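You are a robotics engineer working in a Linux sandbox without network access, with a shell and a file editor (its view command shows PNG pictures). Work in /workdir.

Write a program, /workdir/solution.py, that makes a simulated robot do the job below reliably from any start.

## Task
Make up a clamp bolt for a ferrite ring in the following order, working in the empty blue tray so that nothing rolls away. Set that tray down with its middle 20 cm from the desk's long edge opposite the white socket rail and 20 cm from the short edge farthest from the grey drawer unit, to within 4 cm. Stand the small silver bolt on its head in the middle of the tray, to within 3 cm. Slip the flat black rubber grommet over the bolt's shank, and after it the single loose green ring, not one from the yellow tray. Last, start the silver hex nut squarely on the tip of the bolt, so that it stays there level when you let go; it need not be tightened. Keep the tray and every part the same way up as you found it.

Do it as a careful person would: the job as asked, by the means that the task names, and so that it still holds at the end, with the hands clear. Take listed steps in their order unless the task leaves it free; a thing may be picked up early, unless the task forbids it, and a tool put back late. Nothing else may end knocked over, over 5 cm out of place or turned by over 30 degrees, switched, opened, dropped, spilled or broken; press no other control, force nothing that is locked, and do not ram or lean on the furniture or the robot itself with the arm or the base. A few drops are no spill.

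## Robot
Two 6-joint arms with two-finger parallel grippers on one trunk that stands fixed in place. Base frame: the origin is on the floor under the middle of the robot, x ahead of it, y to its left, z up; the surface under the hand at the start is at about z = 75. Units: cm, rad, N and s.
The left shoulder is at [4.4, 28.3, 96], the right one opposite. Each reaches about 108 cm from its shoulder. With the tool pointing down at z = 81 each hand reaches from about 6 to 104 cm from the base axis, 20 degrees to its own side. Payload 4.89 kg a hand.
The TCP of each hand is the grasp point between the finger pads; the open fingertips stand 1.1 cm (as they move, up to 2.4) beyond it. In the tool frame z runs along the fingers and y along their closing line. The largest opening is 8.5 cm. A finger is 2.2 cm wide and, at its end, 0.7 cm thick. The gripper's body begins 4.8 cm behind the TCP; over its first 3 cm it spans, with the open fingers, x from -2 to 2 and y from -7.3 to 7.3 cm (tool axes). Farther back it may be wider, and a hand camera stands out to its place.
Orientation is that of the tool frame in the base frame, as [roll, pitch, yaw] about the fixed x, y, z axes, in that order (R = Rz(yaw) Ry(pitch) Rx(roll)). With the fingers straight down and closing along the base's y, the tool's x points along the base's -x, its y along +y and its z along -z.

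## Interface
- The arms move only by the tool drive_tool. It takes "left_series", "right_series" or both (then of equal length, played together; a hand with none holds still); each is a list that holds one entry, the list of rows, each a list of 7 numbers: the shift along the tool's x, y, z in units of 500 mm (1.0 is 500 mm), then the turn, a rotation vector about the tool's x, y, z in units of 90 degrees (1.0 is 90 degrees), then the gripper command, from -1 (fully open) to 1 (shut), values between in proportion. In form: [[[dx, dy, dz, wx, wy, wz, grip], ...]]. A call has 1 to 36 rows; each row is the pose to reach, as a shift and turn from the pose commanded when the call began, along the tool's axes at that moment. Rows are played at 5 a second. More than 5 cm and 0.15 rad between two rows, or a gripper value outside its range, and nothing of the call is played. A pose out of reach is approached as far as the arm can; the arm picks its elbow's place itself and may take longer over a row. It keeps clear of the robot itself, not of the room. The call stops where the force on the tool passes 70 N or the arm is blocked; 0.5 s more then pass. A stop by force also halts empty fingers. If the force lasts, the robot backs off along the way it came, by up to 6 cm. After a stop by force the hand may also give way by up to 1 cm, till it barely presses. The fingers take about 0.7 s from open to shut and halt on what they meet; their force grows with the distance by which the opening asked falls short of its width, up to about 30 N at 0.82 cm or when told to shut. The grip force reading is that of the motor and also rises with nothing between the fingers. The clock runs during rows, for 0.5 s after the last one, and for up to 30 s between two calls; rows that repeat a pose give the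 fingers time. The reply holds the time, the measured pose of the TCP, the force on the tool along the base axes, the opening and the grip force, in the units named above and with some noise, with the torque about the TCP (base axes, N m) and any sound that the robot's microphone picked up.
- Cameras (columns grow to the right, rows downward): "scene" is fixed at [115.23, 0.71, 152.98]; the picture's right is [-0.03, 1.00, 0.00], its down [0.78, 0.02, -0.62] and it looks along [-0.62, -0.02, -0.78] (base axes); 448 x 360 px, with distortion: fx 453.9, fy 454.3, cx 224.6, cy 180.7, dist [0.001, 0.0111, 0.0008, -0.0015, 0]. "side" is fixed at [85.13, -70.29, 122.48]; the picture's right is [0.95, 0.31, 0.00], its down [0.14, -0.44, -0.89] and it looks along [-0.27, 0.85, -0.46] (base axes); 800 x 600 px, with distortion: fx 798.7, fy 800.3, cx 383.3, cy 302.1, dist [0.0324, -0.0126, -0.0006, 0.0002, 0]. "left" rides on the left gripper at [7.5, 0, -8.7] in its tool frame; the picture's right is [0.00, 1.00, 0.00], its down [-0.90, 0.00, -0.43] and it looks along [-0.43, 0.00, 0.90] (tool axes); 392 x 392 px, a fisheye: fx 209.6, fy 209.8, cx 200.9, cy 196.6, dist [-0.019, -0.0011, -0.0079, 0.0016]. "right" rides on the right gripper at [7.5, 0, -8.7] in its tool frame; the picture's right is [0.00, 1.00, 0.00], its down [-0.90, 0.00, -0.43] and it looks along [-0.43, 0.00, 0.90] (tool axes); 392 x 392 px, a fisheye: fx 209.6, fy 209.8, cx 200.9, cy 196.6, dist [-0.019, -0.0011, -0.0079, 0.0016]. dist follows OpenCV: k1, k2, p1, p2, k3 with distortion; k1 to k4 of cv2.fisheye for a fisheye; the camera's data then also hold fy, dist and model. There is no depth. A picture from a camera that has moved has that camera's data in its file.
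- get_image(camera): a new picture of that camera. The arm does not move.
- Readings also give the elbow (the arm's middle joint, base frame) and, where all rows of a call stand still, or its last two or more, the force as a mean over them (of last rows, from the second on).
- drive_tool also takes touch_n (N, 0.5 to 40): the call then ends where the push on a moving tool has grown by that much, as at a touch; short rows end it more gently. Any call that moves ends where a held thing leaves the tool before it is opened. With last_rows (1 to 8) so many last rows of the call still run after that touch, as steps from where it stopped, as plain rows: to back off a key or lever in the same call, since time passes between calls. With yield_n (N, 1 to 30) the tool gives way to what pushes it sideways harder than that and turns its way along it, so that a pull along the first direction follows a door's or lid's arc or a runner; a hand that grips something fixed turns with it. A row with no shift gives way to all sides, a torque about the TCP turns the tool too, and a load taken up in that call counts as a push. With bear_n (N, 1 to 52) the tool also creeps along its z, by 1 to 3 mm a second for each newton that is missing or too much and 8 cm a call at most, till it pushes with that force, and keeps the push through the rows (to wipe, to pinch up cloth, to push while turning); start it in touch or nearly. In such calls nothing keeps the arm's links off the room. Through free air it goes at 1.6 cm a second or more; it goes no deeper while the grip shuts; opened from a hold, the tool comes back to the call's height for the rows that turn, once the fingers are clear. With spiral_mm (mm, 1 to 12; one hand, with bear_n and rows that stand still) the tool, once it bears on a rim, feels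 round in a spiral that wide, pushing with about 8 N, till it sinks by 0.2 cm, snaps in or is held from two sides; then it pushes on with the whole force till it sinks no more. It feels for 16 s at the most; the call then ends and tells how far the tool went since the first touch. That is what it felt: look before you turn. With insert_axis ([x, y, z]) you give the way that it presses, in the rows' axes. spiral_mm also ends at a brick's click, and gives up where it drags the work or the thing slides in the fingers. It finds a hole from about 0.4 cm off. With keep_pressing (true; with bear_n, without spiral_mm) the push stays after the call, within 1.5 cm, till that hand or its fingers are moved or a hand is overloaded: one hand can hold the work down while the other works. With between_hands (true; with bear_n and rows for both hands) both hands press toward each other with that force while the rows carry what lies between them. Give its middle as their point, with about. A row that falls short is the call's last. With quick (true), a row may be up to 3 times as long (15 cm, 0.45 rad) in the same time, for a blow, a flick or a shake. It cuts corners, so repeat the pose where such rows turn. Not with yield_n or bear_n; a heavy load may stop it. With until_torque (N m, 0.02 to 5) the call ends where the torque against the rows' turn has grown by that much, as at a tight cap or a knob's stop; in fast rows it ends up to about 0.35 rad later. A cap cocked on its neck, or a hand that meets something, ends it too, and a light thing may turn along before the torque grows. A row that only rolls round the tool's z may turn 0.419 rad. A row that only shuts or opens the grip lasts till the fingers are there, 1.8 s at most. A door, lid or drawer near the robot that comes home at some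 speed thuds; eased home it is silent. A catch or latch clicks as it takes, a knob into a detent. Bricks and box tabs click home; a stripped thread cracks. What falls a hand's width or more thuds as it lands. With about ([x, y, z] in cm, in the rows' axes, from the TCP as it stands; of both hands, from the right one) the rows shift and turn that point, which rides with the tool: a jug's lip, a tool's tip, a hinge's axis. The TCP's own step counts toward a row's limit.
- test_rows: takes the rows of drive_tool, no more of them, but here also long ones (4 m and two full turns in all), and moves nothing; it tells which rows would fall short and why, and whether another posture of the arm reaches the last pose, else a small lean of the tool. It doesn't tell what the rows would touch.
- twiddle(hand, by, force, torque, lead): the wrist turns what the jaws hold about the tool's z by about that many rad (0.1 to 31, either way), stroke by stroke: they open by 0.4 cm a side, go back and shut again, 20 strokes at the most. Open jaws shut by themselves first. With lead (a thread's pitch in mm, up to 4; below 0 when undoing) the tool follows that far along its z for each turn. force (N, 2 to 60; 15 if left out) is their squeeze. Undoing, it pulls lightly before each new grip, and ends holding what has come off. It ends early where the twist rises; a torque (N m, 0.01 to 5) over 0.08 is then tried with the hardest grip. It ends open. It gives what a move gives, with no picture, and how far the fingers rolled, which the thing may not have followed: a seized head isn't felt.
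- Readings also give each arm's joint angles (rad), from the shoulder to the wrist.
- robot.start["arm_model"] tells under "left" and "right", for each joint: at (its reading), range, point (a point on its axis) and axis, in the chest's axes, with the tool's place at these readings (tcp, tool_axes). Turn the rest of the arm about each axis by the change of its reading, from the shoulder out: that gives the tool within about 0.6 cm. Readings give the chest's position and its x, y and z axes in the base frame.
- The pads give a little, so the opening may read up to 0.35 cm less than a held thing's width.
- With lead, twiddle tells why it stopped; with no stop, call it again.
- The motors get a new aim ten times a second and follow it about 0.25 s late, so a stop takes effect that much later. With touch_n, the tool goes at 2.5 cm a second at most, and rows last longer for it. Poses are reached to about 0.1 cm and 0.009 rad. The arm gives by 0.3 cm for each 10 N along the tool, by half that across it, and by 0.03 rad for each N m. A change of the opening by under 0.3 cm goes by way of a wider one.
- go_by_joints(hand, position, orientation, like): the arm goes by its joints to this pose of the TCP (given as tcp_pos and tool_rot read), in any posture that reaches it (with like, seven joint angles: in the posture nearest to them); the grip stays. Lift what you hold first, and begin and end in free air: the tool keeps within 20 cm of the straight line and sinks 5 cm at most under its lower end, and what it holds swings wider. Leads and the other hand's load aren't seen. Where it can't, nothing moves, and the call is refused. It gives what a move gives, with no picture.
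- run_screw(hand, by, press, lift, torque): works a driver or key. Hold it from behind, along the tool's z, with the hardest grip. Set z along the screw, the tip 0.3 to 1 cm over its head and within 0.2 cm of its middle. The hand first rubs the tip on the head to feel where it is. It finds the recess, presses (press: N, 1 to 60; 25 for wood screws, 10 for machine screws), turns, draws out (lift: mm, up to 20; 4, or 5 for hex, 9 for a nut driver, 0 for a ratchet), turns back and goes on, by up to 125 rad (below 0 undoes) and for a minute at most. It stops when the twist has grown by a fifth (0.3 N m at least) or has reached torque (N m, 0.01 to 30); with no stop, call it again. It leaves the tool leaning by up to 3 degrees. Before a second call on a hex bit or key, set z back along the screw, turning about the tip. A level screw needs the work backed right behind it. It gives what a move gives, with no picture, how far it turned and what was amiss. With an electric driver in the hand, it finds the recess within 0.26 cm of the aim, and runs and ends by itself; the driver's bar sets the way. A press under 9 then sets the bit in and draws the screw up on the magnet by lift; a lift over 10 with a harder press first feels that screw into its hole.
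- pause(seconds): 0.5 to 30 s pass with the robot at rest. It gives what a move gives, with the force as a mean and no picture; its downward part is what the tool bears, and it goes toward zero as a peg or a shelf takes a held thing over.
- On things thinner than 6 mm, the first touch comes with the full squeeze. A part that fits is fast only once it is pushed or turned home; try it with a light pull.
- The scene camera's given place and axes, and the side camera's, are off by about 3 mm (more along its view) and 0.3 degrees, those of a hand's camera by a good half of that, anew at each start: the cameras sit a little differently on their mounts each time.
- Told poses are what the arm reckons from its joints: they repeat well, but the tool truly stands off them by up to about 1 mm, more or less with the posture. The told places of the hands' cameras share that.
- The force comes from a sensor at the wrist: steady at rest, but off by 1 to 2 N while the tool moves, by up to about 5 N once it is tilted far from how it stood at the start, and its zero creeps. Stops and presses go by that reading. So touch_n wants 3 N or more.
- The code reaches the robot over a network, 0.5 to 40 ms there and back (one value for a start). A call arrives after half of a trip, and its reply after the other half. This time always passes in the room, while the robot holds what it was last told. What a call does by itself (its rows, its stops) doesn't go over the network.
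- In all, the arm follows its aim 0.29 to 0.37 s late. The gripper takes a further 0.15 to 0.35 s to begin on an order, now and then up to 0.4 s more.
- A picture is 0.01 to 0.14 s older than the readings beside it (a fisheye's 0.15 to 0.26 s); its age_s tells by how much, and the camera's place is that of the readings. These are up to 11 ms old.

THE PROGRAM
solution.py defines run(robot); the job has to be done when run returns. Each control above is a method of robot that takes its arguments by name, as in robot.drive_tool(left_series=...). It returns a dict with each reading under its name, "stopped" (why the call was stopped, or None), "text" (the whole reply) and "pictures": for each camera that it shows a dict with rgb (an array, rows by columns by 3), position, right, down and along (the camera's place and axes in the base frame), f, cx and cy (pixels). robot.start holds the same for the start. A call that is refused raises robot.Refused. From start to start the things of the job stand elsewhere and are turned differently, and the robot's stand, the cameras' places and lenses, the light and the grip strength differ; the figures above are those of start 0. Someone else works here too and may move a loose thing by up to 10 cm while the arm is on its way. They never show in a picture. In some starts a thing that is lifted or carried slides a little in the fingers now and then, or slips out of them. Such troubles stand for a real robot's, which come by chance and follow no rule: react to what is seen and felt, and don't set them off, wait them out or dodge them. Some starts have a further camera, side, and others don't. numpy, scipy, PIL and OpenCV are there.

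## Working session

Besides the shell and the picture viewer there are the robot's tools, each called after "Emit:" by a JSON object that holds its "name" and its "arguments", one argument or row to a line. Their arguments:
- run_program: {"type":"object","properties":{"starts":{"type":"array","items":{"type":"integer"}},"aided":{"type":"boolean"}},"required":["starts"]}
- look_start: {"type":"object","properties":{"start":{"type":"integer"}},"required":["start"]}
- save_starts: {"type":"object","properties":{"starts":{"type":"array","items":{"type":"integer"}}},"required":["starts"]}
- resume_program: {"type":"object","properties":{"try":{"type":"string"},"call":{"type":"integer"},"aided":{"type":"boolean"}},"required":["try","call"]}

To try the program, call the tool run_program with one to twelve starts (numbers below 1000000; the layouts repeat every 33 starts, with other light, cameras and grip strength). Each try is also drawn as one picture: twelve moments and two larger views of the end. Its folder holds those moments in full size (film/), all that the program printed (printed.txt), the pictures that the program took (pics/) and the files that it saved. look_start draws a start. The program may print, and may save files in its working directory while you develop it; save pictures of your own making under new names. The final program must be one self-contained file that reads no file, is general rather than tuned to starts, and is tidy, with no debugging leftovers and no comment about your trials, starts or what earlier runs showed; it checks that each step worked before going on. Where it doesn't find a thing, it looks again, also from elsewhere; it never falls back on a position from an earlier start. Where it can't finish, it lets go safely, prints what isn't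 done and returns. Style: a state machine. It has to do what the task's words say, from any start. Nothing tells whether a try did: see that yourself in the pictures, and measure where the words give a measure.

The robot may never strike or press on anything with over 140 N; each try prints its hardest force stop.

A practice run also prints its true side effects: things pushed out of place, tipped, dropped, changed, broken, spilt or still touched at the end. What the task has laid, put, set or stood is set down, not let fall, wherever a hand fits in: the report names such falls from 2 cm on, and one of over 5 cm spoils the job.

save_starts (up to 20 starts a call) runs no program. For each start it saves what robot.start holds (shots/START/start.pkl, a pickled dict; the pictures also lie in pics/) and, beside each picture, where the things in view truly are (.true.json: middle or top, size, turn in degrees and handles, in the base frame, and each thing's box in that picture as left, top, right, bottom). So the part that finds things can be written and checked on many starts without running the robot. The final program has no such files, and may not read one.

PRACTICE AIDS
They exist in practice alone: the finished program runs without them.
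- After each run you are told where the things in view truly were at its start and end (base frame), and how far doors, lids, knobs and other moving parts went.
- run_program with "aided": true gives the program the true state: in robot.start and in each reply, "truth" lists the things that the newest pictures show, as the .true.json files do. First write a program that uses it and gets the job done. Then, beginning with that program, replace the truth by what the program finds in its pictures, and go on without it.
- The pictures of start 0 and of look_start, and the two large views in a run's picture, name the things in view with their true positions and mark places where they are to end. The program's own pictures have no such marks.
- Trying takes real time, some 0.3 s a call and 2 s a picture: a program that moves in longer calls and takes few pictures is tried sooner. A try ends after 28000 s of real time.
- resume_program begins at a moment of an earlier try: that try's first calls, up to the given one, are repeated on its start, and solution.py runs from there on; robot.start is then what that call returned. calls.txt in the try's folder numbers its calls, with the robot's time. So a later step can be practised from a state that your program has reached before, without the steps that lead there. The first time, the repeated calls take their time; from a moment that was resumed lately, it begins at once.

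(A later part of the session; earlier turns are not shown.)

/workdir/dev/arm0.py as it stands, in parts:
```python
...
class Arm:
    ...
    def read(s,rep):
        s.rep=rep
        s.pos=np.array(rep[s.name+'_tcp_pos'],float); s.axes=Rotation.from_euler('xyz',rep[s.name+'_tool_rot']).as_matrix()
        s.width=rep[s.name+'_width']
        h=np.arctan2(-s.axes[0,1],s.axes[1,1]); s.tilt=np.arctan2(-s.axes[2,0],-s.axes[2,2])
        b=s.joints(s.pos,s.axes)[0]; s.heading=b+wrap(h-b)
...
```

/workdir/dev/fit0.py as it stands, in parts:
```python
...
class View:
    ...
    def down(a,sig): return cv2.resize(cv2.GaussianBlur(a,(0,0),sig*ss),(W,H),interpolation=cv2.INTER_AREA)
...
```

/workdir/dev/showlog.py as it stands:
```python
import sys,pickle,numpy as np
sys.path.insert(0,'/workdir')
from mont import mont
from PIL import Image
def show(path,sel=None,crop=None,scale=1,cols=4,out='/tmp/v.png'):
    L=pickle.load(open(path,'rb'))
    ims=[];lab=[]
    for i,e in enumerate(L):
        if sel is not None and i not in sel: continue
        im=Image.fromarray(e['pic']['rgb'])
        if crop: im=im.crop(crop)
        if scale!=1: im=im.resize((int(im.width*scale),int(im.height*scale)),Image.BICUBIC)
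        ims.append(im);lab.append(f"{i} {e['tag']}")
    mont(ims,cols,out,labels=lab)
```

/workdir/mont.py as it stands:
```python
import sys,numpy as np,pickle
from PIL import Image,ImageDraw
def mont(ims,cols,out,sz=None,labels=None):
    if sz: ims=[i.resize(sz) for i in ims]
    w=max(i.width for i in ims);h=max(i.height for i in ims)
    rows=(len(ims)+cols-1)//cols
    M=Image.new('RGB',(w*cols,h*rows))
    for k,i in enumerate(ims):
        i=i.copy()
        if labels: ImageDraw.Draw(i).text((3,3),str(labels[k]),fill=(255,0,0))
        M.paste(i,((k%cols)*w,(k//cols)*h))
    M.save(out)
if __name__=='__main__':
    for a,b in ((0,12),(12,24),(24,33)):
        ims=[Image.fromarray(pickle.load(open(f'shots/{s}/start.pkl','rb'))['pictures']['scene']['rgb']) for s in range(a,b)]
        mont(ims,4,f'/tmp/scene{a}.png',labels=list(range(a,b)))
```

```bash
cd /workdir
mkdir -p src; cat > src/a_head.py <<'E'
"""Make up a clamp bolt in the blue tray: tray, bolt, grommet, ferrite ring, nut.

Things are found with the hand cameras by fitting their known shapes to the pictures.
Lengths are in cm and angles in rad, in the robot's base frame.
"""
from dataclasses import dataclass, replace

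import cv2
import numpy as np
from numpy.lib.stride_tricks import sliding_window_view
from scipy.optimize import least_squares
from scipy.spatial.transform import Rotation

UP = np.array([0.0, 0.0, 1.0])
DESK_Z = 75.0
DESK_SIZE = np.array([160.0, 80.0])
TRAY_HALF = np.array([7.5, 5.5])
TRAY_HEIGHT = 2.2
TRAY_SKIN = 0.2

CAMERA = np.array([7.5, 0.0, -8.7])  # the hand camera's place in the tool frame
FINGERTIP = 2.42  # how far the nearly shut fingers reach beyond the TCP
FULL_OPENING = 8.5

# Each kind of thing as upright prisms: (sides or 0 if round, half width, hole radius, foot, top).
SHAPES = {
    "bolt": ((6, 0.5, 0.0, 0.0, 0.4), (0, 0.3, 0.0, 0.4, 2.0)),
    "grommet": ((0, 0.8, 0.41, 0.0, 0.5),),
    "ring": ((0, 1.13, 0.73, 0.0, 1.0),),
    "nut": ((6, 0.5, 0.26, 0.0, 0.5),),
    "spacer": ((6, 0.4, 0.18, 0.0, 1.0),),
}


def wrap(angle, period=2 * np.pi):
    return (angle + period / 2) % period - period / 2


def unit(angle):
    return np.array([np.cos(angle), np.sin(angle)])


def turned(xy, angle):
    c, s = unit(angle)
    return np.asarray(xy) @ np.array([[c, s], [-s, c]])


def at(xy, z):
    xy = np.asarray(xy, float)
    return np.concatenate([xy, np.full(xy.shape[:-1] + (1,), z)], -1)


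def apart(a, b):
    return float(np.linalg.norm(np.subtract(a, b)))


def tool_axes(heading, tilt):
    """Fingers down and closing across the heading; a tilt leans them along the heading."""
    return Rotation.from_euler("yz", [-tilt, heading]).as_matrix() @ np.diag([-1.0, 1.0, -1.0])


E
cat > src/b_view.py <<'E'
class View:
    """One picture of a hand camera, with the pose and the opening of that hand."""

    def __init__(self, picture, tcp, axes, opening):
        self.rgb = np.ascontiguousarray(picture["rgb"], np.uint8)
        self.eye = np.array(picture["position"], float)
        u, _, vt = np.linalg.svd(np.array([picture[k] for k in ("right", "down", "along")], float))
        self.frame = u @ vt
        self.focal = np.array([picture["f"], picture.get("fy", picture["f"])])
        self.centre = np.array([picture["cx"], picture["cy"]])
        self.lens = np.append(np.array(picture.get("dist", np.zeros(4)))[3::-1], 1.0)
        self.tcp, self.axes, self.opening = tcp, axes, opening

    def project(self, points):
        q = (points - self.eye) @ self.frame.T
        r = np.hypot(q[..., 0], q[..., 1]) + 1e-9
        angle = np.minimum(np.arctan2(r, q[..., 2]), 1.5)
        return q[..., :2] * (angle * np.polyval(self.lens, angle**2) / r)[..., None] * self.focal + self.centre

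    def rays(self, pixels):
        m = (pixels - self.centre) / self.focal
        r = np.hypot(m[..., 0], m[..., 1]) + 1e-9
        angle = r
        for _ in range(5):
            angle = r / np.polyval(self.lens, angle**2)
        return np.concatenate([m * (np.sin(angle) / r)[..., None], np.cos(angle)[..., None]], -1) @ self.frame

    def ground(self, pixels, z):
        """Where the rays of these pixels meet the level z."""
        rays = self.rays(pixels)
        return self.eye[:2] + rays[..., :2] / rays[..., 2:] * (z - self.eye[2])

    def shows(self, points):
        """Whether these points are in the picture and not behind the gripper."""
        uv = self.project(points)
        size = np.array(self.rgb.shape[1::-1])
        inside = np.all((uv > 1) & (uv < size - 2), -1)
        inside &= np.linalg.norm(uv - self.centre, axis=-1) < 0.54 * size[0]
        eye, d = (self.eye - self.tcp) @ self.axes, (points - self.eye) @ self.axes
        per_x = d[..., 1:] / np.maximum(-d[..., :1], 1e-6)
        front, back, body = (eye[1:] + per_x * (eye[0] - x) for x in (1.1, -1.1, 2.0))
        reach = np.interp(self.opening, [2.5, 5.0, FULL_OPENING], [FINGERTIP, 2.1, 1.1])
        past_tips = (front[..., 1] > reach + 0.5) | (d[..., 0] >= 0)
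        between = (np.abs(back[..., 0]) < self.opening / 2) & (body[..., 1] > -3.3)
        return inside & (past_tips | between)

    def from_above(self, low, high, z, cell):
        """The level z between two corners, as an image indexed by [x, y]: (colours, seen, places)."""
        xy = np.stack(np.meshgrid(*(np.arange(a, b, cell) for a, b in zip(low, high)), indexing="ij"), -1)
        uv = self.project(at(xy, z)).astype(np.float32)
        return cv2.remap(self.rgb, uv, None, cv2.INTER_LINEAR), self.shows(at(xy, z)), xy


E
cat > dev/data.py <<'E'
import glob,pickle,numpy as np
NM={'M6 bolt':'bolt','rubber grommet':'grommet','green ferrite ring':'ring','M6 nut':'nut','brass spacer':'spacer','blue board tray':'tray'}
def load(View,pat='runs/00[78]_*'):
    out={}
    for d in sorted(glob.glob('/workdir/'+pat)):
        L=pickle.load(open(d+'/log.pkl','rb')); T={}; rec=[]; allT={}
        for e in L:
            for t in e['truth']:
                if t['name'] in NM and 'centre' in t: allT.setdefault(NM[t['name']],t)
                if t['name']=='desk top': allT['desk']=t
        T=dict(allT)
        for e in L:
            for t in e['truth']:
                if t['name'] in NM and 'centre' in t: T[NM[t['name']]]=t
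            if e['arm'] is None: continue
            a=e['arm']; rec.append((e['tag'],View(e['pic'],a['pos'],a['axes'],a['width']),dict(T)))
        out[d.split('/')[-1]]=rec
    return out
def src(*names):
    import types,sys
    m=types.ModuleType('sol'); sys.modules['sol']=m
    fs=sorted(glob.glob('/workdir/src/*.py'))
    exec(compile(''.join(open(f).read() for f in fs),'sol','exec'),m.__dict__)
    return m
E
cat > src/c_spots.py <<'E'
def blur(image, sigma):
    return cv2.GaussianBlur(np.asarray(image, np.float32), (0, 0), sigma)


def find_spots(view, on_desk):
    """Small things that stand out from plain surroundings: [(strength, place)]."""
    cell, span = 0.15, 1.1 * (view.eye[2] - DESK_Z) + 4
    rgb, seen, xy = view.from_above(view.eye[:2] - span, view.eye[:2] + span, DESK_Z + 0.4, cell)
    seen &= on_desk(xy) & (np.linalg.norm(xy - view.eye[:2], axis=-1) < span)
    if seen.sum() < 2000:
        return []
    rgb[~seen] = np.median(rgb[seen], 0)
    contrast = np.log(blur(rgb, 0.8) + 20) - np.log(cv2.medianBlur(rgb, 31).astype(np.float32) + 20)
    usual = contrast[seen]
    for _ in range(3):
        whiten = np.linalg.inv(np.linalg.cholesky(np.cov(usual.T) + 2e-5 * np.eye(3))).T
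        usual = usual[((usual @ whiten) ** 2).sum(-1) < 12]
    energy = blur(((contrast @ whiten) ** 2).sum(-1) * seen, 0.25 / cell)
    r = np.hypot(*np.mgrid[-18:19, -18:19]) * cell
    collar = ((r > 1.7) & (r < 2.7)).astype(np.float32)
    around = cv2.filter2D(np.sqrt(energy), -1, collar) / (cv2.filter2D(np.float32(seen), -1, collar) + 1)
    strength = np.sqrt(energy) / (around + 0.5)
    peaks = (energy == cv2.dilate(energy, np.uint8(r < 1.6))) & (strength > 1.5)
    peaks &= cv2.erode(np.uint8(seen), np.ones((7, 7), np.uint8)) > 0
    return [(float(s), p) for s, p in zip(strength[peaks], xy[peaks])]


E
cat > /tmp/t.py <<'E'
import sys,time; sys.path.insert(0,'/workdir')
from dev.data import *
S=src(); D=load(S.View)
np.set_printoptions(precision=1,suppress=True)
for name,rec in D.items():
    T=rec[0][2]; c=np.array(T['desk']['top'][:2]) if 'desk' in T else np.array([120.2,21.2])
    on=lambda xy: np.all(np.abs(S.turned(xy-c,-np.pi/4))<np.array([80,40])-0.7,-1)
    hits={k:[] for k in S.SHAPES}; fp=[]
    t0=time.time()
    for tag,v,T in rec:
        if tag!='survey': continue
        for s,p in S.find_spots(v,on):
            for k in hits:
                if S.apart(p,T[k]['centre'][:2])<1.7: hits[k].append(round(s,1)); break
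            else: fp.append((round(s,1),tuple(np.round(p).astype(int).tolist())))
    fp.sort(reverse=True)
    print(name,'%.1fs'%(time.time()-t0),{k:sorted(h)[::-1][:3] for k,h in hits.items()},'FP',len(fp),fp[:4])
E
python3 /tmp/t.py
```

```text
007_start17 0.9s {'bolt': [5.5], 'grommet': [16.0, 14.4, 14.2], 'ring': [9.9, 9.5, 8.0], 'nut': [6.2, 5.5, 3.4], 'spacer': [11.6]} FP 151 [(15.5, (105, 3)), (13.1, (90, -35)), (11.1, (90, -35)), (8.1, (90, -49))]
007_start26 0.9s {'bolt': [8.5, 7.6, 7.0], 'grommet': [16.8, 16.1, 15.3], 'ring': [10.3, 10.1, 9.7], 'nut': [2.4, 2.3], 'spacer': [12.4, 8.3, 7.9]} FP 182 [(16.3, (94, -1)), (14.5, (94, -1)), (12.9, (94, 0)), (11.6, (80, -39))]
008_start30 1.0s {'bolt': [8.3, 6.8, 5.3], 'grommet': [16.7, 15.7, 15.6], 'ring': [7.9, 6.7], 'nut': [6.8, 6.0, 4.8], 'spacer': [10.4, 8.1, 8.0]} FP 174 [(15.4, (98, 3)), (12.1, (98, 3)), (11.6, (84, -35)), (11.2, (98, 3))]
008_start34 0.9s {'bolt': [7.6, 6.9, 6.8], 'grommet': [16.7, 15.9, 14.2], 'ring': [11.0, 9.5, 6.2], 'nut': [6.9, 3.4], 'spacer': [9.7, 7.3, 5.5]} FP 158 [(13.8, (98, 3)), (13.5, (98, 2)), (12.3, (98, 3)), (10.0, (84, -35))]
008_start35 1.0s {'bolt': [7.8, 7.2, 2.6], 'grommet': [18.1, 14.3, 12.2], 'ring': [8.8], 'nut': [6.2, 4.4, 4.0], 'spacer': [9.5, 9.3, 7.8]} FP 145 [(15.0, (101, 0)), (9.1, (87, -39)), (8.9, (87, -39)), (8.3, (101, 0))]
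008_start37 0.9s {'bolt': [6.7, 4.7], 'grommet': [15.2, 14.9], 'ring': [10.2, 10.0, 9.2], 'nut': [6.0, 3.4], 'spacer': [13.1, 8.5]} FP 138 [(13.3, (105, 3)), (12.8, (90, -35)), (11.4, (91, -35)), (10.2, (107, 19))]
008_start38 0.9s {'bolt': [6.2, 5.9, 5.7], 'grommet': [14.8, 12.5, 12.0], 'ring': [8.6, 8.2, 8.1], 'nut': [5.3, 5.0, 4.6], 'spacer': [10.6, 8.4, 7.2]} FP 175 [(17.5, (98, 3)), (13.9, (98, 3)), (12.5, (98, 2)), (12.5, (84, -35))]
008_start39 0.9s {'bolt': [7.0, 6.5, 5.1], 'grommet': [20.3, 13.9, 13.6], 'ring': [10.2, 9.0, 8.2], 'nut': [5.2, 2.9], 'spacer': [11.0, 8.6]} FP 154 [(14.9, (101, 7)), (13.1, (87, -31)), (9.8, (87, -32)), (9.3, (87, -32))]
008_start42 0.9s {'bolt': [7.1, 5.3, 4.3], 'grommet': [8.1, 7.8, 4.5], 'ring': [7.6, 7.4, 7.3], 'nut': [5.7, 5.0, 4.8], 'spacer': [8.7, 8.6, 7.7]} FP 197 [(15.9, (91, 3)), (15.3, (91, 3)), (14.5, (91, 3)), (13.8, (91, 2))]
008_start52 1.1s {'bolt': [6.0, 5.3, 5.1], 'grommet': [15.5, 13.0, 12.2], 'ring': [10.3, 6.9, 3.8], 'nut': [7.8, 7.6, 6.7], 'spacer': [12.1, 7.3, 7.0]} FP 179 [(15.8, (98, 3)), (14.4, (98, 3)), (12.4, (98, 3)), (11.5, (83, -35))]
008_start56 0.9s {'bolt': [6.9, 6.7, 5.6], 'grommet': [22.7, 13.2, 12.9], 'ring': [9.4, 9.0, 7.0], 'nut': [6.6], 'spacer': [9.9, 8.7, 8.4]} FP 176 [(18.7, (91, 3)), (16.9, (91, 3)), (15.5, (91, 2)), (13.4, (91, 3))]
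008_start58 1.1s {'bolt': [9.2, 9.0, 8.0], 'grommet': [17.5, 16.5, 14.5], 'ring': [10.0, 6.6, 6.6], 'nut': [8.9, 4.1], 'spacer': [9.4, 8.7]} FP 183 [(14.7, (98, 3)), (12.7, (98, 3)), (11.3, (83, -35)), (11.0, (98, 3))]
008_start60 1.4s {'bolt': [7.5, 7.4, 7.3], 'grommet': [12.6, 10.4, 10.0], 'ring': [8.8, 8.2, 6.3], 'nut': [7.7, 6.0, 3.5], 'spacer': [10.2, 7.0, 6.7]} FP 172 [(13.9, (98, 3)), (13.3, (98, 3)), (12.7, (98, 3)), (11.7, (84, -35))]
008_start64 1.0s {'bolt': [6.7, 5.9, 5.1], 'grommet': [20.4, 15.3, 15.3], 'ring': [20.0, 7.2, 5.3], 'nut': [5.5, 4.9, 4.3], 'spacer': [10.4, 9.8]} FP 194 [(12.9, (98, 3)), (12.2, (84, -36)), (11.5, (98, 3)), (10.5, (84, -35))]
```

```bash
cd /workdir; python3 - <<'E'
p='src/c_spots.py'; s=open(p).read()
s=s.replace("around = cv2.filter2D(np.sqrt(energy), -1, collar)","around = cv2.filter2D(np.minimum(np.sqrt(energy), 4), -1, collar)")
s=s.replace("(strength > 1.5)","(strength > 2.2)")
open(p,'w').write(s)
E
cat > src/d_match.py <<'E'
@dataclass(frozen=True)
class Part:
    kind: str
    xy: np.ndarray
    z: float = DESK_Z  # the level that it stands on
    yaw: float = 0.0  # where a corner of its hexagon points
    match: float = 0.0  # the share of the picture's detail that its shape explains


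class Patch:
    """The bit of a picture around some parts. It explains the pixels by the parts' faces,
    each of whatever colour suits best, so that only their outlines count and not the light."""

    FINE = 2

    def __init__(self, view, parts, margin=3, window=None):
        self.view = view
        corners = np.array([
            [*(p.xy + 1.16 * r * unit(a)), p.z + z]
            for p in window or parts for _, r, _, *levels in SHAPES[p.kind]
            for z in levels for a in np.arange(12) * np.pi / 6])
        outline = view.project(corners)
        self.low = np.floor(outline.min(0)).astype(int) - margin - 2
        self.size = np.ceil(outline.max(0)).astype(int) + margin + 3 - self.low
        steps = [low + (np.arange(n * self.FINE) + 0.5) / self.FINE - 0.5 for low, n in zip(self.low, self.size)]
        rays = view.rays(np.stack(np.meshgrid(*steps), -1))
        self.slopes = np.float32(rays[..., :2] / np.minimum(rays[..., 2:], -0.05))
        self.grain = 1.2 * apart(corners.mean(0), view.eye) / view.focal[0] / self.FINE
        hull = np.zeros(self.size[::-1], np.uint8)
        cv2.fillConvexPoly(hull, cv2.convexHull(np.int32(np.round(outline - self.low))), 1)
        self.mask = cv2.distanceTransform(1 - hull, cv2.DIST_L2, 3) <= margin - 0.5
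        self.u, self.v = np.meshgrid(*(np.linspace(-1, 1, n, dtype=np.float32) for n in self.size))
        self.ground = [np.ones_like(self.u), self.u, self.v, self.u**2, self.v**2, self.u * self.v]

    def pixels(self, spread=0):
        """The colours under the mask, for each shift of it by up to spread pixels."""
        size = self.size + 2 * spread
        middle = self.low - spread + (size - 1) / 2
        crop = cv2.getRectSubPix(self.view.rgb, tuple(size.tolist()), tuple(middle.tolist()), patchType=cv2.CV_32F)
        return sliding_window_view((crop / 255) ** 1.4, self.mask.shape, (0, 1))[..., self.mask]

    def faces(self, parts, softness):
        """How much of each pixel each face takes up, found by slicing the parts from the top down."""
        slices = []
        for i, part in enumerate(parts):
            for j, (sides, r, hole, foot, top) in enumerate(SHAPES[part.kind]):
                for k, z in enumerate(np.linspace(top, foot, int((top - foot) / 0.18) + 2)):
                    slices.append((part.z + z, (i, j), k == 0, z == foot, part, sides, r, hole))
        covered, faces = np.zeros(self.slopes.shape[:2], np.float32), {}
        for z, prism, is_top, is_foot, part, sides, r, hole in sorted(slices, key=lambda s: -s[0]):
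            xy = self.slopes * np.float32(z - self.view.eye[2]) + np.float32(self.view.eye[:2] - part.xy)
            radius = out = np.hypot(xy[..., 0], xy[..., 1])
            if sides:
                flats = [np.abs(xy @ np.float32(unit(part.yaw + (k + 0.5) * np.pi / 3))) for k in range(3)]
                out = np.maximum(np.maximum(flats[0], flats[1]), flats[2])
            depth = np.minimum(r - out, radius - hole) if hole else r - out
            new = np.maximum(np.clip(depth / self.grain + 0.5, 0, 1) - covered, 0)
            covered += new
            bore = (radius < (r + hole) / 2) & (hole > 0)
            shares = {"top": new} if is_top else {"wall": new * ~bore, "bore": new * bore}
            if is_foot:
                shares["through"] = (1 - covered) * bore
            for name, share in shares.items():
                if hole or name in ("top", "wall"):
                    faces[*prism, name] = faces.get((*prism, name), 0) + share
        faces["rest"] = 1 - covered
        size = tuple(self.size.tolist())
        return {k: cv2.resize(blur(f, softness * self.FINE), size, interpolation=cv2.INTER_AREA) for k, f in faces.items()}

    def basis(self, parts, softness=1.0):
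        faces = self.faces(parts, softness)
        rest = faces.pop("rest")
        columns = [rest * g for g in self.ground]
        for (_, _, name), share in faces.items():
            columns += [share * g for g in self.ground[:{"top": 3, "wall": 2}.get(name, 1)]]
        return np.stack([c[self.mask] for c in columns], 1).astype(float)

    @staticmethod
    def left_over(pixels, basis):
        gram = basis.T @ basis + 1e-3 * np.eye(basis.shape[1])
        return pixels - pixels @ basis @ np.linalg.solve(gram, basis.T)

    def share_explained(self, pixels, parts, softness=1.0):
        plain = np.stack([g[self.mask] for g in self.ground], 1).astype(float)
        miss, detail = ((self.left_over(pixels, b) ** 2).sum((-1, -2)) for b in (self.basis(parts, softness), plain))
        noise = 1e-4 * pixels.shape[-1]
        return 1 - (miss + noise) / (detail + noise)


def search(view, parts, within):
    """Shift the parts together, by up to so many cm, to where they suit the picture best."""
    patch, lead = Patch(view, parts), parts[0]
    place = at(lead.xy, lead.z + 0.4)
    spread = int(np.ceil(within * view.focal[0] / apart(place, view.eye)))
    pixels = patch.pixels(spread)
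    yaws = lead.yaw + np.arange(3 if SHAPES[lead.kind][0][0] else 1) * np.pi / 9
    scores = np.array([patch.share_explained(pixels, [replace(lead, yaw=y), *parts[1:]]) for y in yaws])
    k, dv, du = np.unravel_index(scores.argmax(), scores.shape)
    shift = view.ground(view.project(place) + [du - spread, dv - spread], place[2]) - lead.xy
    parts = [replace(lead, yaw=yaws[k]), *parts[1:]]
    return [replace(p, xy=p.xy + shift, match=float(scores.max())) for p in parts]


def refine(view, parts, patch=None):
    """Fit each part's place and turn to a fraction of a pixel."""
    patch = patch or Patch(view, parts)
    pixels = patch.pixels()[0, 0]

    def moved(q):
        return [replace(p, xy=p.xy + d[:2], yaw=p.yaw + 2 * d[2]) for p, d in zip(parts, q[1:].reshape(-1, 3))]

    def miss(q):
        return np.append(patch.left_over(pixels, patch.basis(moved(q), 1 + 2 * q[0])), 0.02 * q)

    def slopes(q):
        here = miss(q)
        return np.stack([(miss(q + 0.004 * e) - here) / 0.004 for e in np.eye(len(q))], 1)

    limit = np.array([0.3] + [0.4] * 3 * len(parts))
    q = least_squares(miss, 0 * limit, slopes, (-limit, limit), x_scale=0.05, xtol=3e-3, ftol=1e-3, max_nfev=12).x
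    match = float(patch.share_explained(pixels, moved(q), 1 + 2 * q[0]))
    return [replace(p, match=match) for p in moved(q)]


def colours(view, part):
    """The colour of a part's top face, of its wall, and of its surroundings."""
    patch = Patch(view, [part], 4)
    faces, pixels = patch.faces([part], 1.0), patch.pixels()[0, 0] ** (1 / 1.4)
    weights = [sum(f for k, f in faces.items() if k == "rest" == name or k[-1] == name)[patch.mask] ** 4
               for name in ("top", "wall", "rest")]
    return [pixels @ w / (w.sum() + 1e-9) for w in weights]


E
cat > /tmp/t.py <<'E'
import sys,time,pickle; sys.path.insert(0,'/workdir')
from dev.data import *
S=src(); D=load(S.View)
np.set_printoptions(precision=2,suppress=True)
rows=[]
for name,rec in D.items():
    t0=time.time()
    for tag,v,T in rec:
        if not tag.startswith('close') or 'tray' in tag: continue
        k=NM[tag[6:]]; c=np.array(T[k]['centre'][:2])
        if not v.shows(S.at(c,75.3)): continue
        fits={}
        for kk in S.SHAPES:
            fits[kk]=S.refine(v,S.search(v,[S.Part(kk,c)],0.7))[0]
        f=fits[k]; col=S.colours(v,f)
        rows.append((k,name[9:],f.xy-c,np.degrees(S.wrap(f.yaw-np.radians(T[k]['yaw']),np.pi/3)),[fits[kk].match for kk in S.SHAPES],col))
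    print(name,time.time()-t0)
rows.sort(key=lambda r:r[0])
for r in rows: print(r[0][:4],r[1],r[2],'%4.0f'%r[3],np.array(r[4]),*[np.int32(c*255) for c in r[5]])
E
python3 /tmp/t.py | tail -72
```

```text
008_start60 1.2047786712646484
008_start64 1.286703109741211
bolt 17 [-0.4  -0.19]  -24 [0.76 0.37 0.42 0.55 0.63] [127 125 120] [111 107 101] [110  79  56]
bolt 26 [-0.  0.]  -30 [0.91 0.43 0.32 0.72 0.72] [241 242 243] [130 129 129] [167 151 145]
bolt 30 [-0.14 -0.05]  -30 [0.95 0.61 0.44 0.64 0.8 ] [189 195 194] [132 133 126] [112  92  78]
bolt 34 [-0.01 -0.34]   28 [0.93 0.46 0.24 0.69 0.72] [234 226 219] [94 85 76] [159 128 109]
bolt 35 [-0.04  0.05]   30 [0.95 0.65 0.39 0.73 0.8 ] [179 182 182] [108 110 105] [111  91  80]
bolt 37 [-0.15 -0.15]  -27 [0.92 0.58 0.27 0.73 0.78] [186 190 188] [114 114 110] [134 113  96]
bolt 38 [-0.22 -0.08]  -29 [0.92 0.58 0.35 0.6  0.73] [191 194 195] [112 112 107] [123 106  94]
bolt 39 [-0.07  0.26]   30 [0.94 0.46 0.29 0.75 0.8 ] [231 235 235] [104 108 107] [153 141 134]
bolt 42 [-0.29 -0.15]  -29 [0.95 0.5  0.35 0.7  0.79] [226 225 224] [121 119 114] [159 139 124]
bolt 52 [-0.26 -0.17]  -29 [0.91 0.57 0.32 0.68 0.72] [225 219 210] [117 112 100] [144 121 101]
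bolt 56 [ 0.04 -0.03]  -28 [0.88 0.39 0.27 0.72 0.69] [234 226 221] [146 143 139] [181 161 153]
bolt 58 [-0.14 -0.06]  -29 [0.87 0.42 0.36 0.52 0.63] [229 228 227] [140 138 129] [158 134 119]
bolt 60 [0.03 0.07]   29 [0.9  0.45 0.28 0.64 0.7 ] [237 239 240] [122 125 124] [149 130 120]
bolt 64 [ 0.05 -0.23]  -30 [0.92 0.47 0.36 0.72 0.71] [237 234 234] [122 117 114] [157 132 119]
grom 17 [-0.02  0.05]   17 [0.69 0.89 0.68 0.77 0.74] [40 41 39] [35 28 22] [122 102  87]
grom 26 [-0.01 -0.02]  -18 [0.67 0.94 0.82 0.83 0.7 ] [63 62 62] [44 39 39] [187 170 163]
grom 30 [-0.09 -0.07]   -7 [0.81 0.94 0.8  0.86 0.83] [30 29 27] [50 39 31] [111  94  81]
grom 34 [0.1  0.03]   16 [0.83 0.95 0.7  0.89 0.88] [56 52 50] [64 56 52] [174 155 146]
grom 35 [-0.02  0.08]   -4 [0.71 0.89 0.73 0.74 0.73] [40 40 38] [44 34 26] [117  95  81]
grom 37 [-0.5   0.69]    6 [0.57 0.88 0.7  0.8  0.57] [47 45 44] [18 12  9] [142 116  97]
grom 38 [ 0.2  -0.03]  -17 [0.78 0.92 0.71 0.86 0.84] [35 35 33] [32 25 20] [109  90  77]
grom 39 [-0.21  0.17]   19 [0.76 0.95 0.81 0.9  0.84] [62 64 66] [61 60 62] [181 173 171]
grom 42 [-0.25 -0.29]  -24 [0.76 0.94 0.68 0.91 0.83] [57 55 53] [58 51 48] [164 147 137]
grom 52 [-0.18 -0.25]   -2 [0.69 0.81 0.74 0.71 0.72] [29 27 23] [36 22 12] [97 71 52]
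grom 56 [0.81 0.37]   -3 [0.66 0.3  0.22 0.63 0.51] [164 136 121] [156 125 108] [166 138 123]
grom 58 [-0.05 -0.01]   17 [0.7  0.84 0.53 0.67 0.64] [42 40 38] [36 26 20] [116  90  75]
grom 60 [ 0.07 -0.25]    8 [0.71 0.86 0.76 0.77 0.73] [34 32 29] [45 32 25] [107  81  64]
grom 64 [-0.15 -0.07]  -13 [0.86 0.96 0.78 0.9  0.88] [49 43 37] [58 43 32] [146 117  94]
nut 17 [-0.16 -0.03]  -28 [0.74 0.48 0.49 0.89 0.86] [245 247 246] [125 119 114] [155 141 130]
nut 26 [ 0.12 -0.11]   29 [0.75 0.54 0.59 0.88 0.79] [254 253 251] [171 158 152] [182 158 148]
nut 30 [-0.06 -0.07]   29 [0.78 0.53 0.58 0.96 0.9 ] [239 241 235] [118 111 102] [130 113  96]
nut 34 [-0.1  -0.26]  -30 [0.74 0.44 0.45 0.94 0.85] [245 236 229] [97 79 69] [142 111  94]
nut 35 [0.03 0.08]  -30 [0.79 0.47 0.46 0.93 0.86] [244 242 240] [128 123 120] [154 143 137]
nut 37 [-0.18 -0.06]  -29 [0.81 0.45 0.45 0.93 0.89] [240 242 239] [126 124 121] [152 145 140]
nut 38 [-0.16 -0.11]  -30 [0.69 0.45 0.49 0.89 0.87] [238 238 239] [116 109 106] [144 130 121]
nut 39 [-0.1   0.28]   30 [0.66 0.58 0.39 0.92 0.81] [240 241 240] [78 72 70] [169 158 151]
nut 42 [-0.32 -0.1 ]   29 [0.81 0.56 0.62 0.93 0.89] [251 250 250] [155 146 140] [164 146 133]
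nut 52 [-0.18 -0.2 ]   29 [0.77 0.47 0.51 0.95 0.85] [243 237 228] [99 81 67] [140 112  91]
nut 56 [ 0.05 -0.11]   30 [0.7  0.46 0.47 0.92 0.86] [218 212 210] [101  82  74] [133 102  85]
nut 58 [-0.17 -0.02]  -30 [0.85 0.58 0.64 0.98 0.89] [222 228 229] [129 122 118] [130 108  94]
nut 60 [-0.03 -0.01]  -30 [0.72 0.45 0.48 0.93 0.84] [227 233 239] [94 89 87] [124 107  95]
nut 64 [-0.12 -0.27]  -27 [0.65 0.6  0.42 0.94 0.86] [224 222 223] [102  87  82] [158 139 129]
ring 17 [-0.07  0.02]   13 [0.79 0.94 0.91 0.82 0.62] [130 185 139] [27 57 24] [145 139 124]
ring 26 [ 0.05 -0.14]    3 [0.76 0.91 0.87 0.87 0.79] [111 162 112] [42 64 29] [143 124 109]
ring 30 [-0.07 -0.08]   23 [0.75 0.94 0.91 0.77 0.67] [ 69 139  73] [27 53 20] [111  88  61]
ring 34 [-0.12 -0.34]  -26 [0.71 0.86 0.83 0.8  0.74] [116 166 111] [34 52 18] [141 119 100]
ring 35 [0.04 0.09]  -21 [0.79 0.89 0.88 0.87 0.82] [103 161 115] [33 67 30] [119 115 103]
ring 37 [ 0.31 -0.06]   19 [0.77 0.9  0.89 0.87 0.79] [101 158 113] [31 58 27] [121 113 103]
ring 38 [-0.32 -0.19]   -4 [0.72 0.93 0.89 0.71 0.73] [ 62 120  69] [22 43 15] [91 72 55]
ring 39 [-0.03  0.38]   24 [0.77 0.86 0.87 0.81 0.78] [114 168 130] [28 56 26] [131 129 122]
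ring 42 [-0.34 -0.16]   -1 [0.77 0.94 0.9  0.9  0.88] [139 189 147] [40 66 34] [160 149 137]
ring 52 [-0.27 -0.07]   -9 [0.71 0.87 0.83 0.84 0.73] [ 98 144  93] [33 62 23] [118 104  84]
ring 56 [ 0.03 -0.17]  -30 [0.72 0.88 0.89 0.87 0.74] [130 181 138] [35 55 24] [155 143 135]
ring 58 [-0.16 -0.03]    3 [0.81 0.96 0.93 0.82 0.74] [ 92 141 101] [29 52 25] [114 108  94]
ring 60 [-0.01  0.02]   12 [0.81 0.9  0.86 0.89 0.77] [ 78 139  90] [25 55 23] [96 88 76]
ring 64 [-0.06 -0.28]  -15 [0.83 0.84 0.83 0.85 0.82] [104 146 105] [30 50 21] [122 111  98]
spac 17 [-0.38 -0.24]  -29 [0.54 0.43 0.47 0.53 0.92] [178 147  77] [88 44 12] [134  95  67]
spac 26 [ 0.2  -0.17]  -28 [0.71 0.63 0.45 0.89 0.96] [251 233 151] [104  66  29] [158 123 102]
spac 30 [-0.02  0.08]   29 [0.67 0.61 0.39 0.88 0.98] [200 175  93] [72 45 12] [106  83  61]
spac 34 [-0.1  -0.37]   28 [0.62 0.53 0.43 0.82 0.95] [249 239 183] [77 37 13] [160 129 109]
spac 35 [-0.02  0.07]  -29 [0.68 0.65 0.45 0.87 0.97] [219 201 134] [65 42 17] [113  95  80]
spac 37 [-0.21 -0.21]   29 [0.6  0.6  0.56 0.62 0.93] [178 149  79] [81 42 11] [134 102  74]
spac 38 [-0.17 -0.12]   29 [0.61 0.64 0.3  0.8  0.95] [207 185 115] [69 40 14] [113  92  76]
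spac 39 [-0.07  0.22]   27 [0.61 0.59 0.48 0.66 0.91] [192 167  95] [77 40 10] [138 111  87]
spac 42 [-0.27 -0.19]   29 [0.71 0.68 0.43 0.89 0.98] [248 227 141] [104  70  32] [150 122 100]
spac 52 [-0.2  -0.08]   29 [0.66 0.6  0.39 0.87 0.97] [232 197 108] [71 38  8] [121  91  65]
spac 56 [-0.    0.01]  -29 [0.61 0.58 0.31 0.82 0.96] [241 222 161] [86 49 20] [151 124 107]
spac 58 [-0.15 -0.09]  -29 [0.75 0.71 0.65 0.82 0.98] [203 179 103] [77 44 16] [133 108  85]
spac 60 [-0.02  0.05]   29 [0.62 0.57 0.43 0.86 0.97] [240 222 147] [60 31  9] [128 109  94]
spac 64 [-0.05 -0.21]   27 [0.68 0.59 0.56 0.79 0.98] [227 191 108] [78 38 10] [142 109  86]
```

```bash
cd /workdir; cat >> src/d_match.py <<'E'
def colour_suits(view, part):
    top, wall, rest = (c + 0.02 for c in colours(view, part))
    brassy = (top[0] - top[2]) / (top[0] + top[2]) + 0.25 * (wall[0] - wall[2]) / (wall[0] + wall[2]) > 0.16
    neutral = top.max() < 1.33 * top.min()
    dark = top.mean() < min(0.62 * rest.mean(), 0.5)
    if part.kind == "ring":
        return top[1] > 1.1 * max(top[0], top[2])
    if part.kind == "grommet":
        return dark and top.max() < 1.6 * top.min()
    if part.kind == "spacer":
        return brassy and top[1] < 1.02 * top[0] < 1.5 * top[1]
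    return neutral and not brassy and top.mean() > 0.55 * rest.mean()


def identify(view, xy, z, within, kinds=SHAPES):
    """The things that a spot could be, the likeliest first."""
    fits = [search(view, [Part(kind, np.array(xy, float), z)], within)[0] for kind in kinds]
    fits = [refine(view, [p])[0] for p in fits if p.match > 0.45 and colour_suits(view, p)]
    return sorted(fits, key=lambda p: -p.match)


E
cat > /tmp/t.py <<'E'
import sys,time,pickle; sys.path.insert(0,'/workdir')
from dev.data import *
S=src(); D=load(S.View)
np.set_printoptions(precision=2,suppress=True)
for name,rec in D.items():
    T=rec[0][2]; c=np.array(T['desk']['top'][:2]) if 'desk' in T else np.array([120.2,21.2])
    on=lambda xy: np.all(np.abs(S.turned(xy-c,-np.pi/4))<np.array([80,40])-0.7,-1)
    hits={k:[] for k in S.SHAPES}; fp=[]; n=0
    t0=time.time()
    for tag,v,T in rec:
        if tag!='survey': continue
        for s,p in S.find_spots(v,on):
            f=S.identify(v,p,75,0.9); n+=1
            r='%s%d/%d'%(f[0].kind[0],f[0].match*100,s) if f else '-/%d'%s
            for k in hits:
                if S.apart(p,T[k]['centre'][:2])<1.7: hits[k].append(r); break
            else:
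                if f: fp.append((f[0].match,r+'@%d,%d'%tuple(p-c+[120.2,21.2])))
    fp.sort(reverse=True)
    print(name[9:],'%.1fs'%(time.time()-t0),n,' | '.join(k[0].upper()+' '+' '.join(h[:4]) for k,h in hits.items()),'| FP',len(fp),*[f[1] for f in fp[:5]])
E
python3 /tmp/t.py
```

```text
17 6.1s 68 B b93/6 | G g82/15 g81/14 g92/14 s69/12 | R r91/25 r88/22 r90/21 r90/17 | N n83/3 n91/6 n92/5 | S s95/11 | FP 37 b84/2@96,-32 b82/8@105,-22 b81/4@88,-37 n81/5@83,-44 b80/5@90,-43
26 8.9s 107 B -/8 b91/7 b90/4 b94/5 | G g94/15 -/11 g80/13 g92/17 | R r90/21 r94/23 r93/14 r91/10 | N n90/2 n98/3 | S n95/6 s84/8 s94/7 s96/12 | FP 45 b90/4@103,-41 n90/3@95,-31 n89/3@109,-24 n89/3@100,-38 b89/7@105,-22
30 9.7s 101 B b91/7 b94/5 b90/8 b96/4 | G s86/13 g92/10 g83/15 g85/10 | R r91/16 r91/17 | N n93/4 n89/6 n96/5 | S s96/7 s91/7 s88/8 s97/10 | FP 59 b90/4@96,-32 b89/5@101,-32 n88/10@81,-44 n85/4@99,-32 b85/9@91,-32
34 6.3s 109 B b70/6 b90/7 -/6 b88/6 | G g93/14 s64/9 s73/12 g91/10 | R r92/23 r83/13 r84/10 r95/28 | N n88/3 s68/6 | S -/5 s90/7 n89/9 s95/6 | FP 38 s75/3@100,-34 b75/6@90,-43 b74/4@91,-48 b73/5@88,-37 b72/7@105,-22
35 7.4s 88 B b90/2 b89/7 b92/7 | G g94/14 g80/12 b83/10 g95/18 | R r92/20 | N n96/4 n92/4 n97/6 | S s95/7 s96/9 s84/7 s97/7 | FP 47 b93/15@84,15 b91/3@96,-31 n90/2@96,-32 b90/4@97,-35 b85/4@88,-37
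37 5.4s 55 B b88/6 b93/4 | G g91/15 g93/14 | R r91/24 r89/20 r89/23 r91/27 | N n93/3 n96/6 | S -/8 s96/13 | FP 30 n86/3@97,-30 b85/9@89,-33 b85/9@89,-33 n85/2@96,-32 b84/9@91,-32
38 8.5s 103 B b92/5 b89/5 b88/5 b88/6 | G n94/12 s81/14 g88/12 | R r89/16 r88/17 r90/18 r89/18 | N n92/5 n87/4 n87/5 | S s95/5 s81/7 s91/8 s98/10 | FP 44 b87/7@102,-32 n83/6@92,-33 b82/9@81,-44 n81/5@84,-43 b80/3@96,-31
39 10.2s 95 B b95/5 b93/7 b81/6 b89/4 | G g88/11 g82/13 g94/20 g92/13 | R r89/19 r89/22 r90/10 g94/17 | N n94/5 n91/2 | S s87/8 s90/10 | FP 57 b90/3@96,-32 b84/9@83,-35 n83/13@83,-34 b83/8@89,-33 b82/15@86,29
42 13.4s 146 B b91/5 b96/3 b94/7 b85/4 | G s74/4 g87/7 g95/8 | R r88/12 r83/15 r90/11 r92/8 | N n96/4 n94/5 n97/4 | S s90/4 n94/3 s95/8 s88/7 | FP 83 b95/3@103,-40 b94/5@88,-36 b92/8@83,-49 b90/2@96,-32 s90/3@109,-24
52 9.1s 114 B b92/5 b90/5 s55/6 s67/5 | G n74/12 -/15 g83/12 | R r88/26 r85/13 r79/11 | N n91/7 n94/7 s86/6 n82/4 | S s95/7 s89/6 s90/7 s95/12 | FP 46 n90/4@109,-24 n82/8@82,-44 b81/4@101,-33 n77/4@98,-32 b77/4@90,-43
56 10.3s 133 B b88/5 b85/5 b90/6 b92/6 | G g92/13 s61/10 g88/12 g96/22 | R r90/18 r93/22 r92/13 r91/11 | N n92/6 | S s75/6 n83/4 s85/8 s85/7 | FP 71 n84/8@118,31 n82/20@85,14 n81/8@83,-34 b80/9@83,-49 b80/11@92,21
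58 7.9s 86 B b96/8 b95/8 -/9 b74/9 | G -/16 s82/14 g87/9 g72/14 | R r91/17 r93/15 r92/12 | N n95/4 n93/8 | S -/8 s94/9 | FP 48 b94/3@96,-32 b92/4@101,-32 b92/9@91,-33 n92/4@98,-32 b90/9@89,-33
60 9.2s 121 B b88/7 b91/7 b78/7 b91/4 | G s71/3 g62/10 s72/12 s81/10 | R g92/20 r87/13 r87/13 g94/22 | N n85/3 n85/7 n92/5 | S n91/6 s77/6 s93/7 s97/10 | FP 58 b82/2@89,-15 b81/3@96,-32 b80/2@73,-31 b78/4@91,-45 b77/4@101,-31
64 10.2s 115 B b93/5 b96/5 b89/6 b95/5 | G s82/15 -/7 g93/20 s88/13 | R r93/19 r83/24 r90/7 r92/14 | N n96/5 n95/4 n97/4 | S s89/9 s96/10 | FP 70 b91/16@84,18 b90/3@96,-32 n90/5@91,-45 b89/5@101,-32 n89/4@109,-24
```

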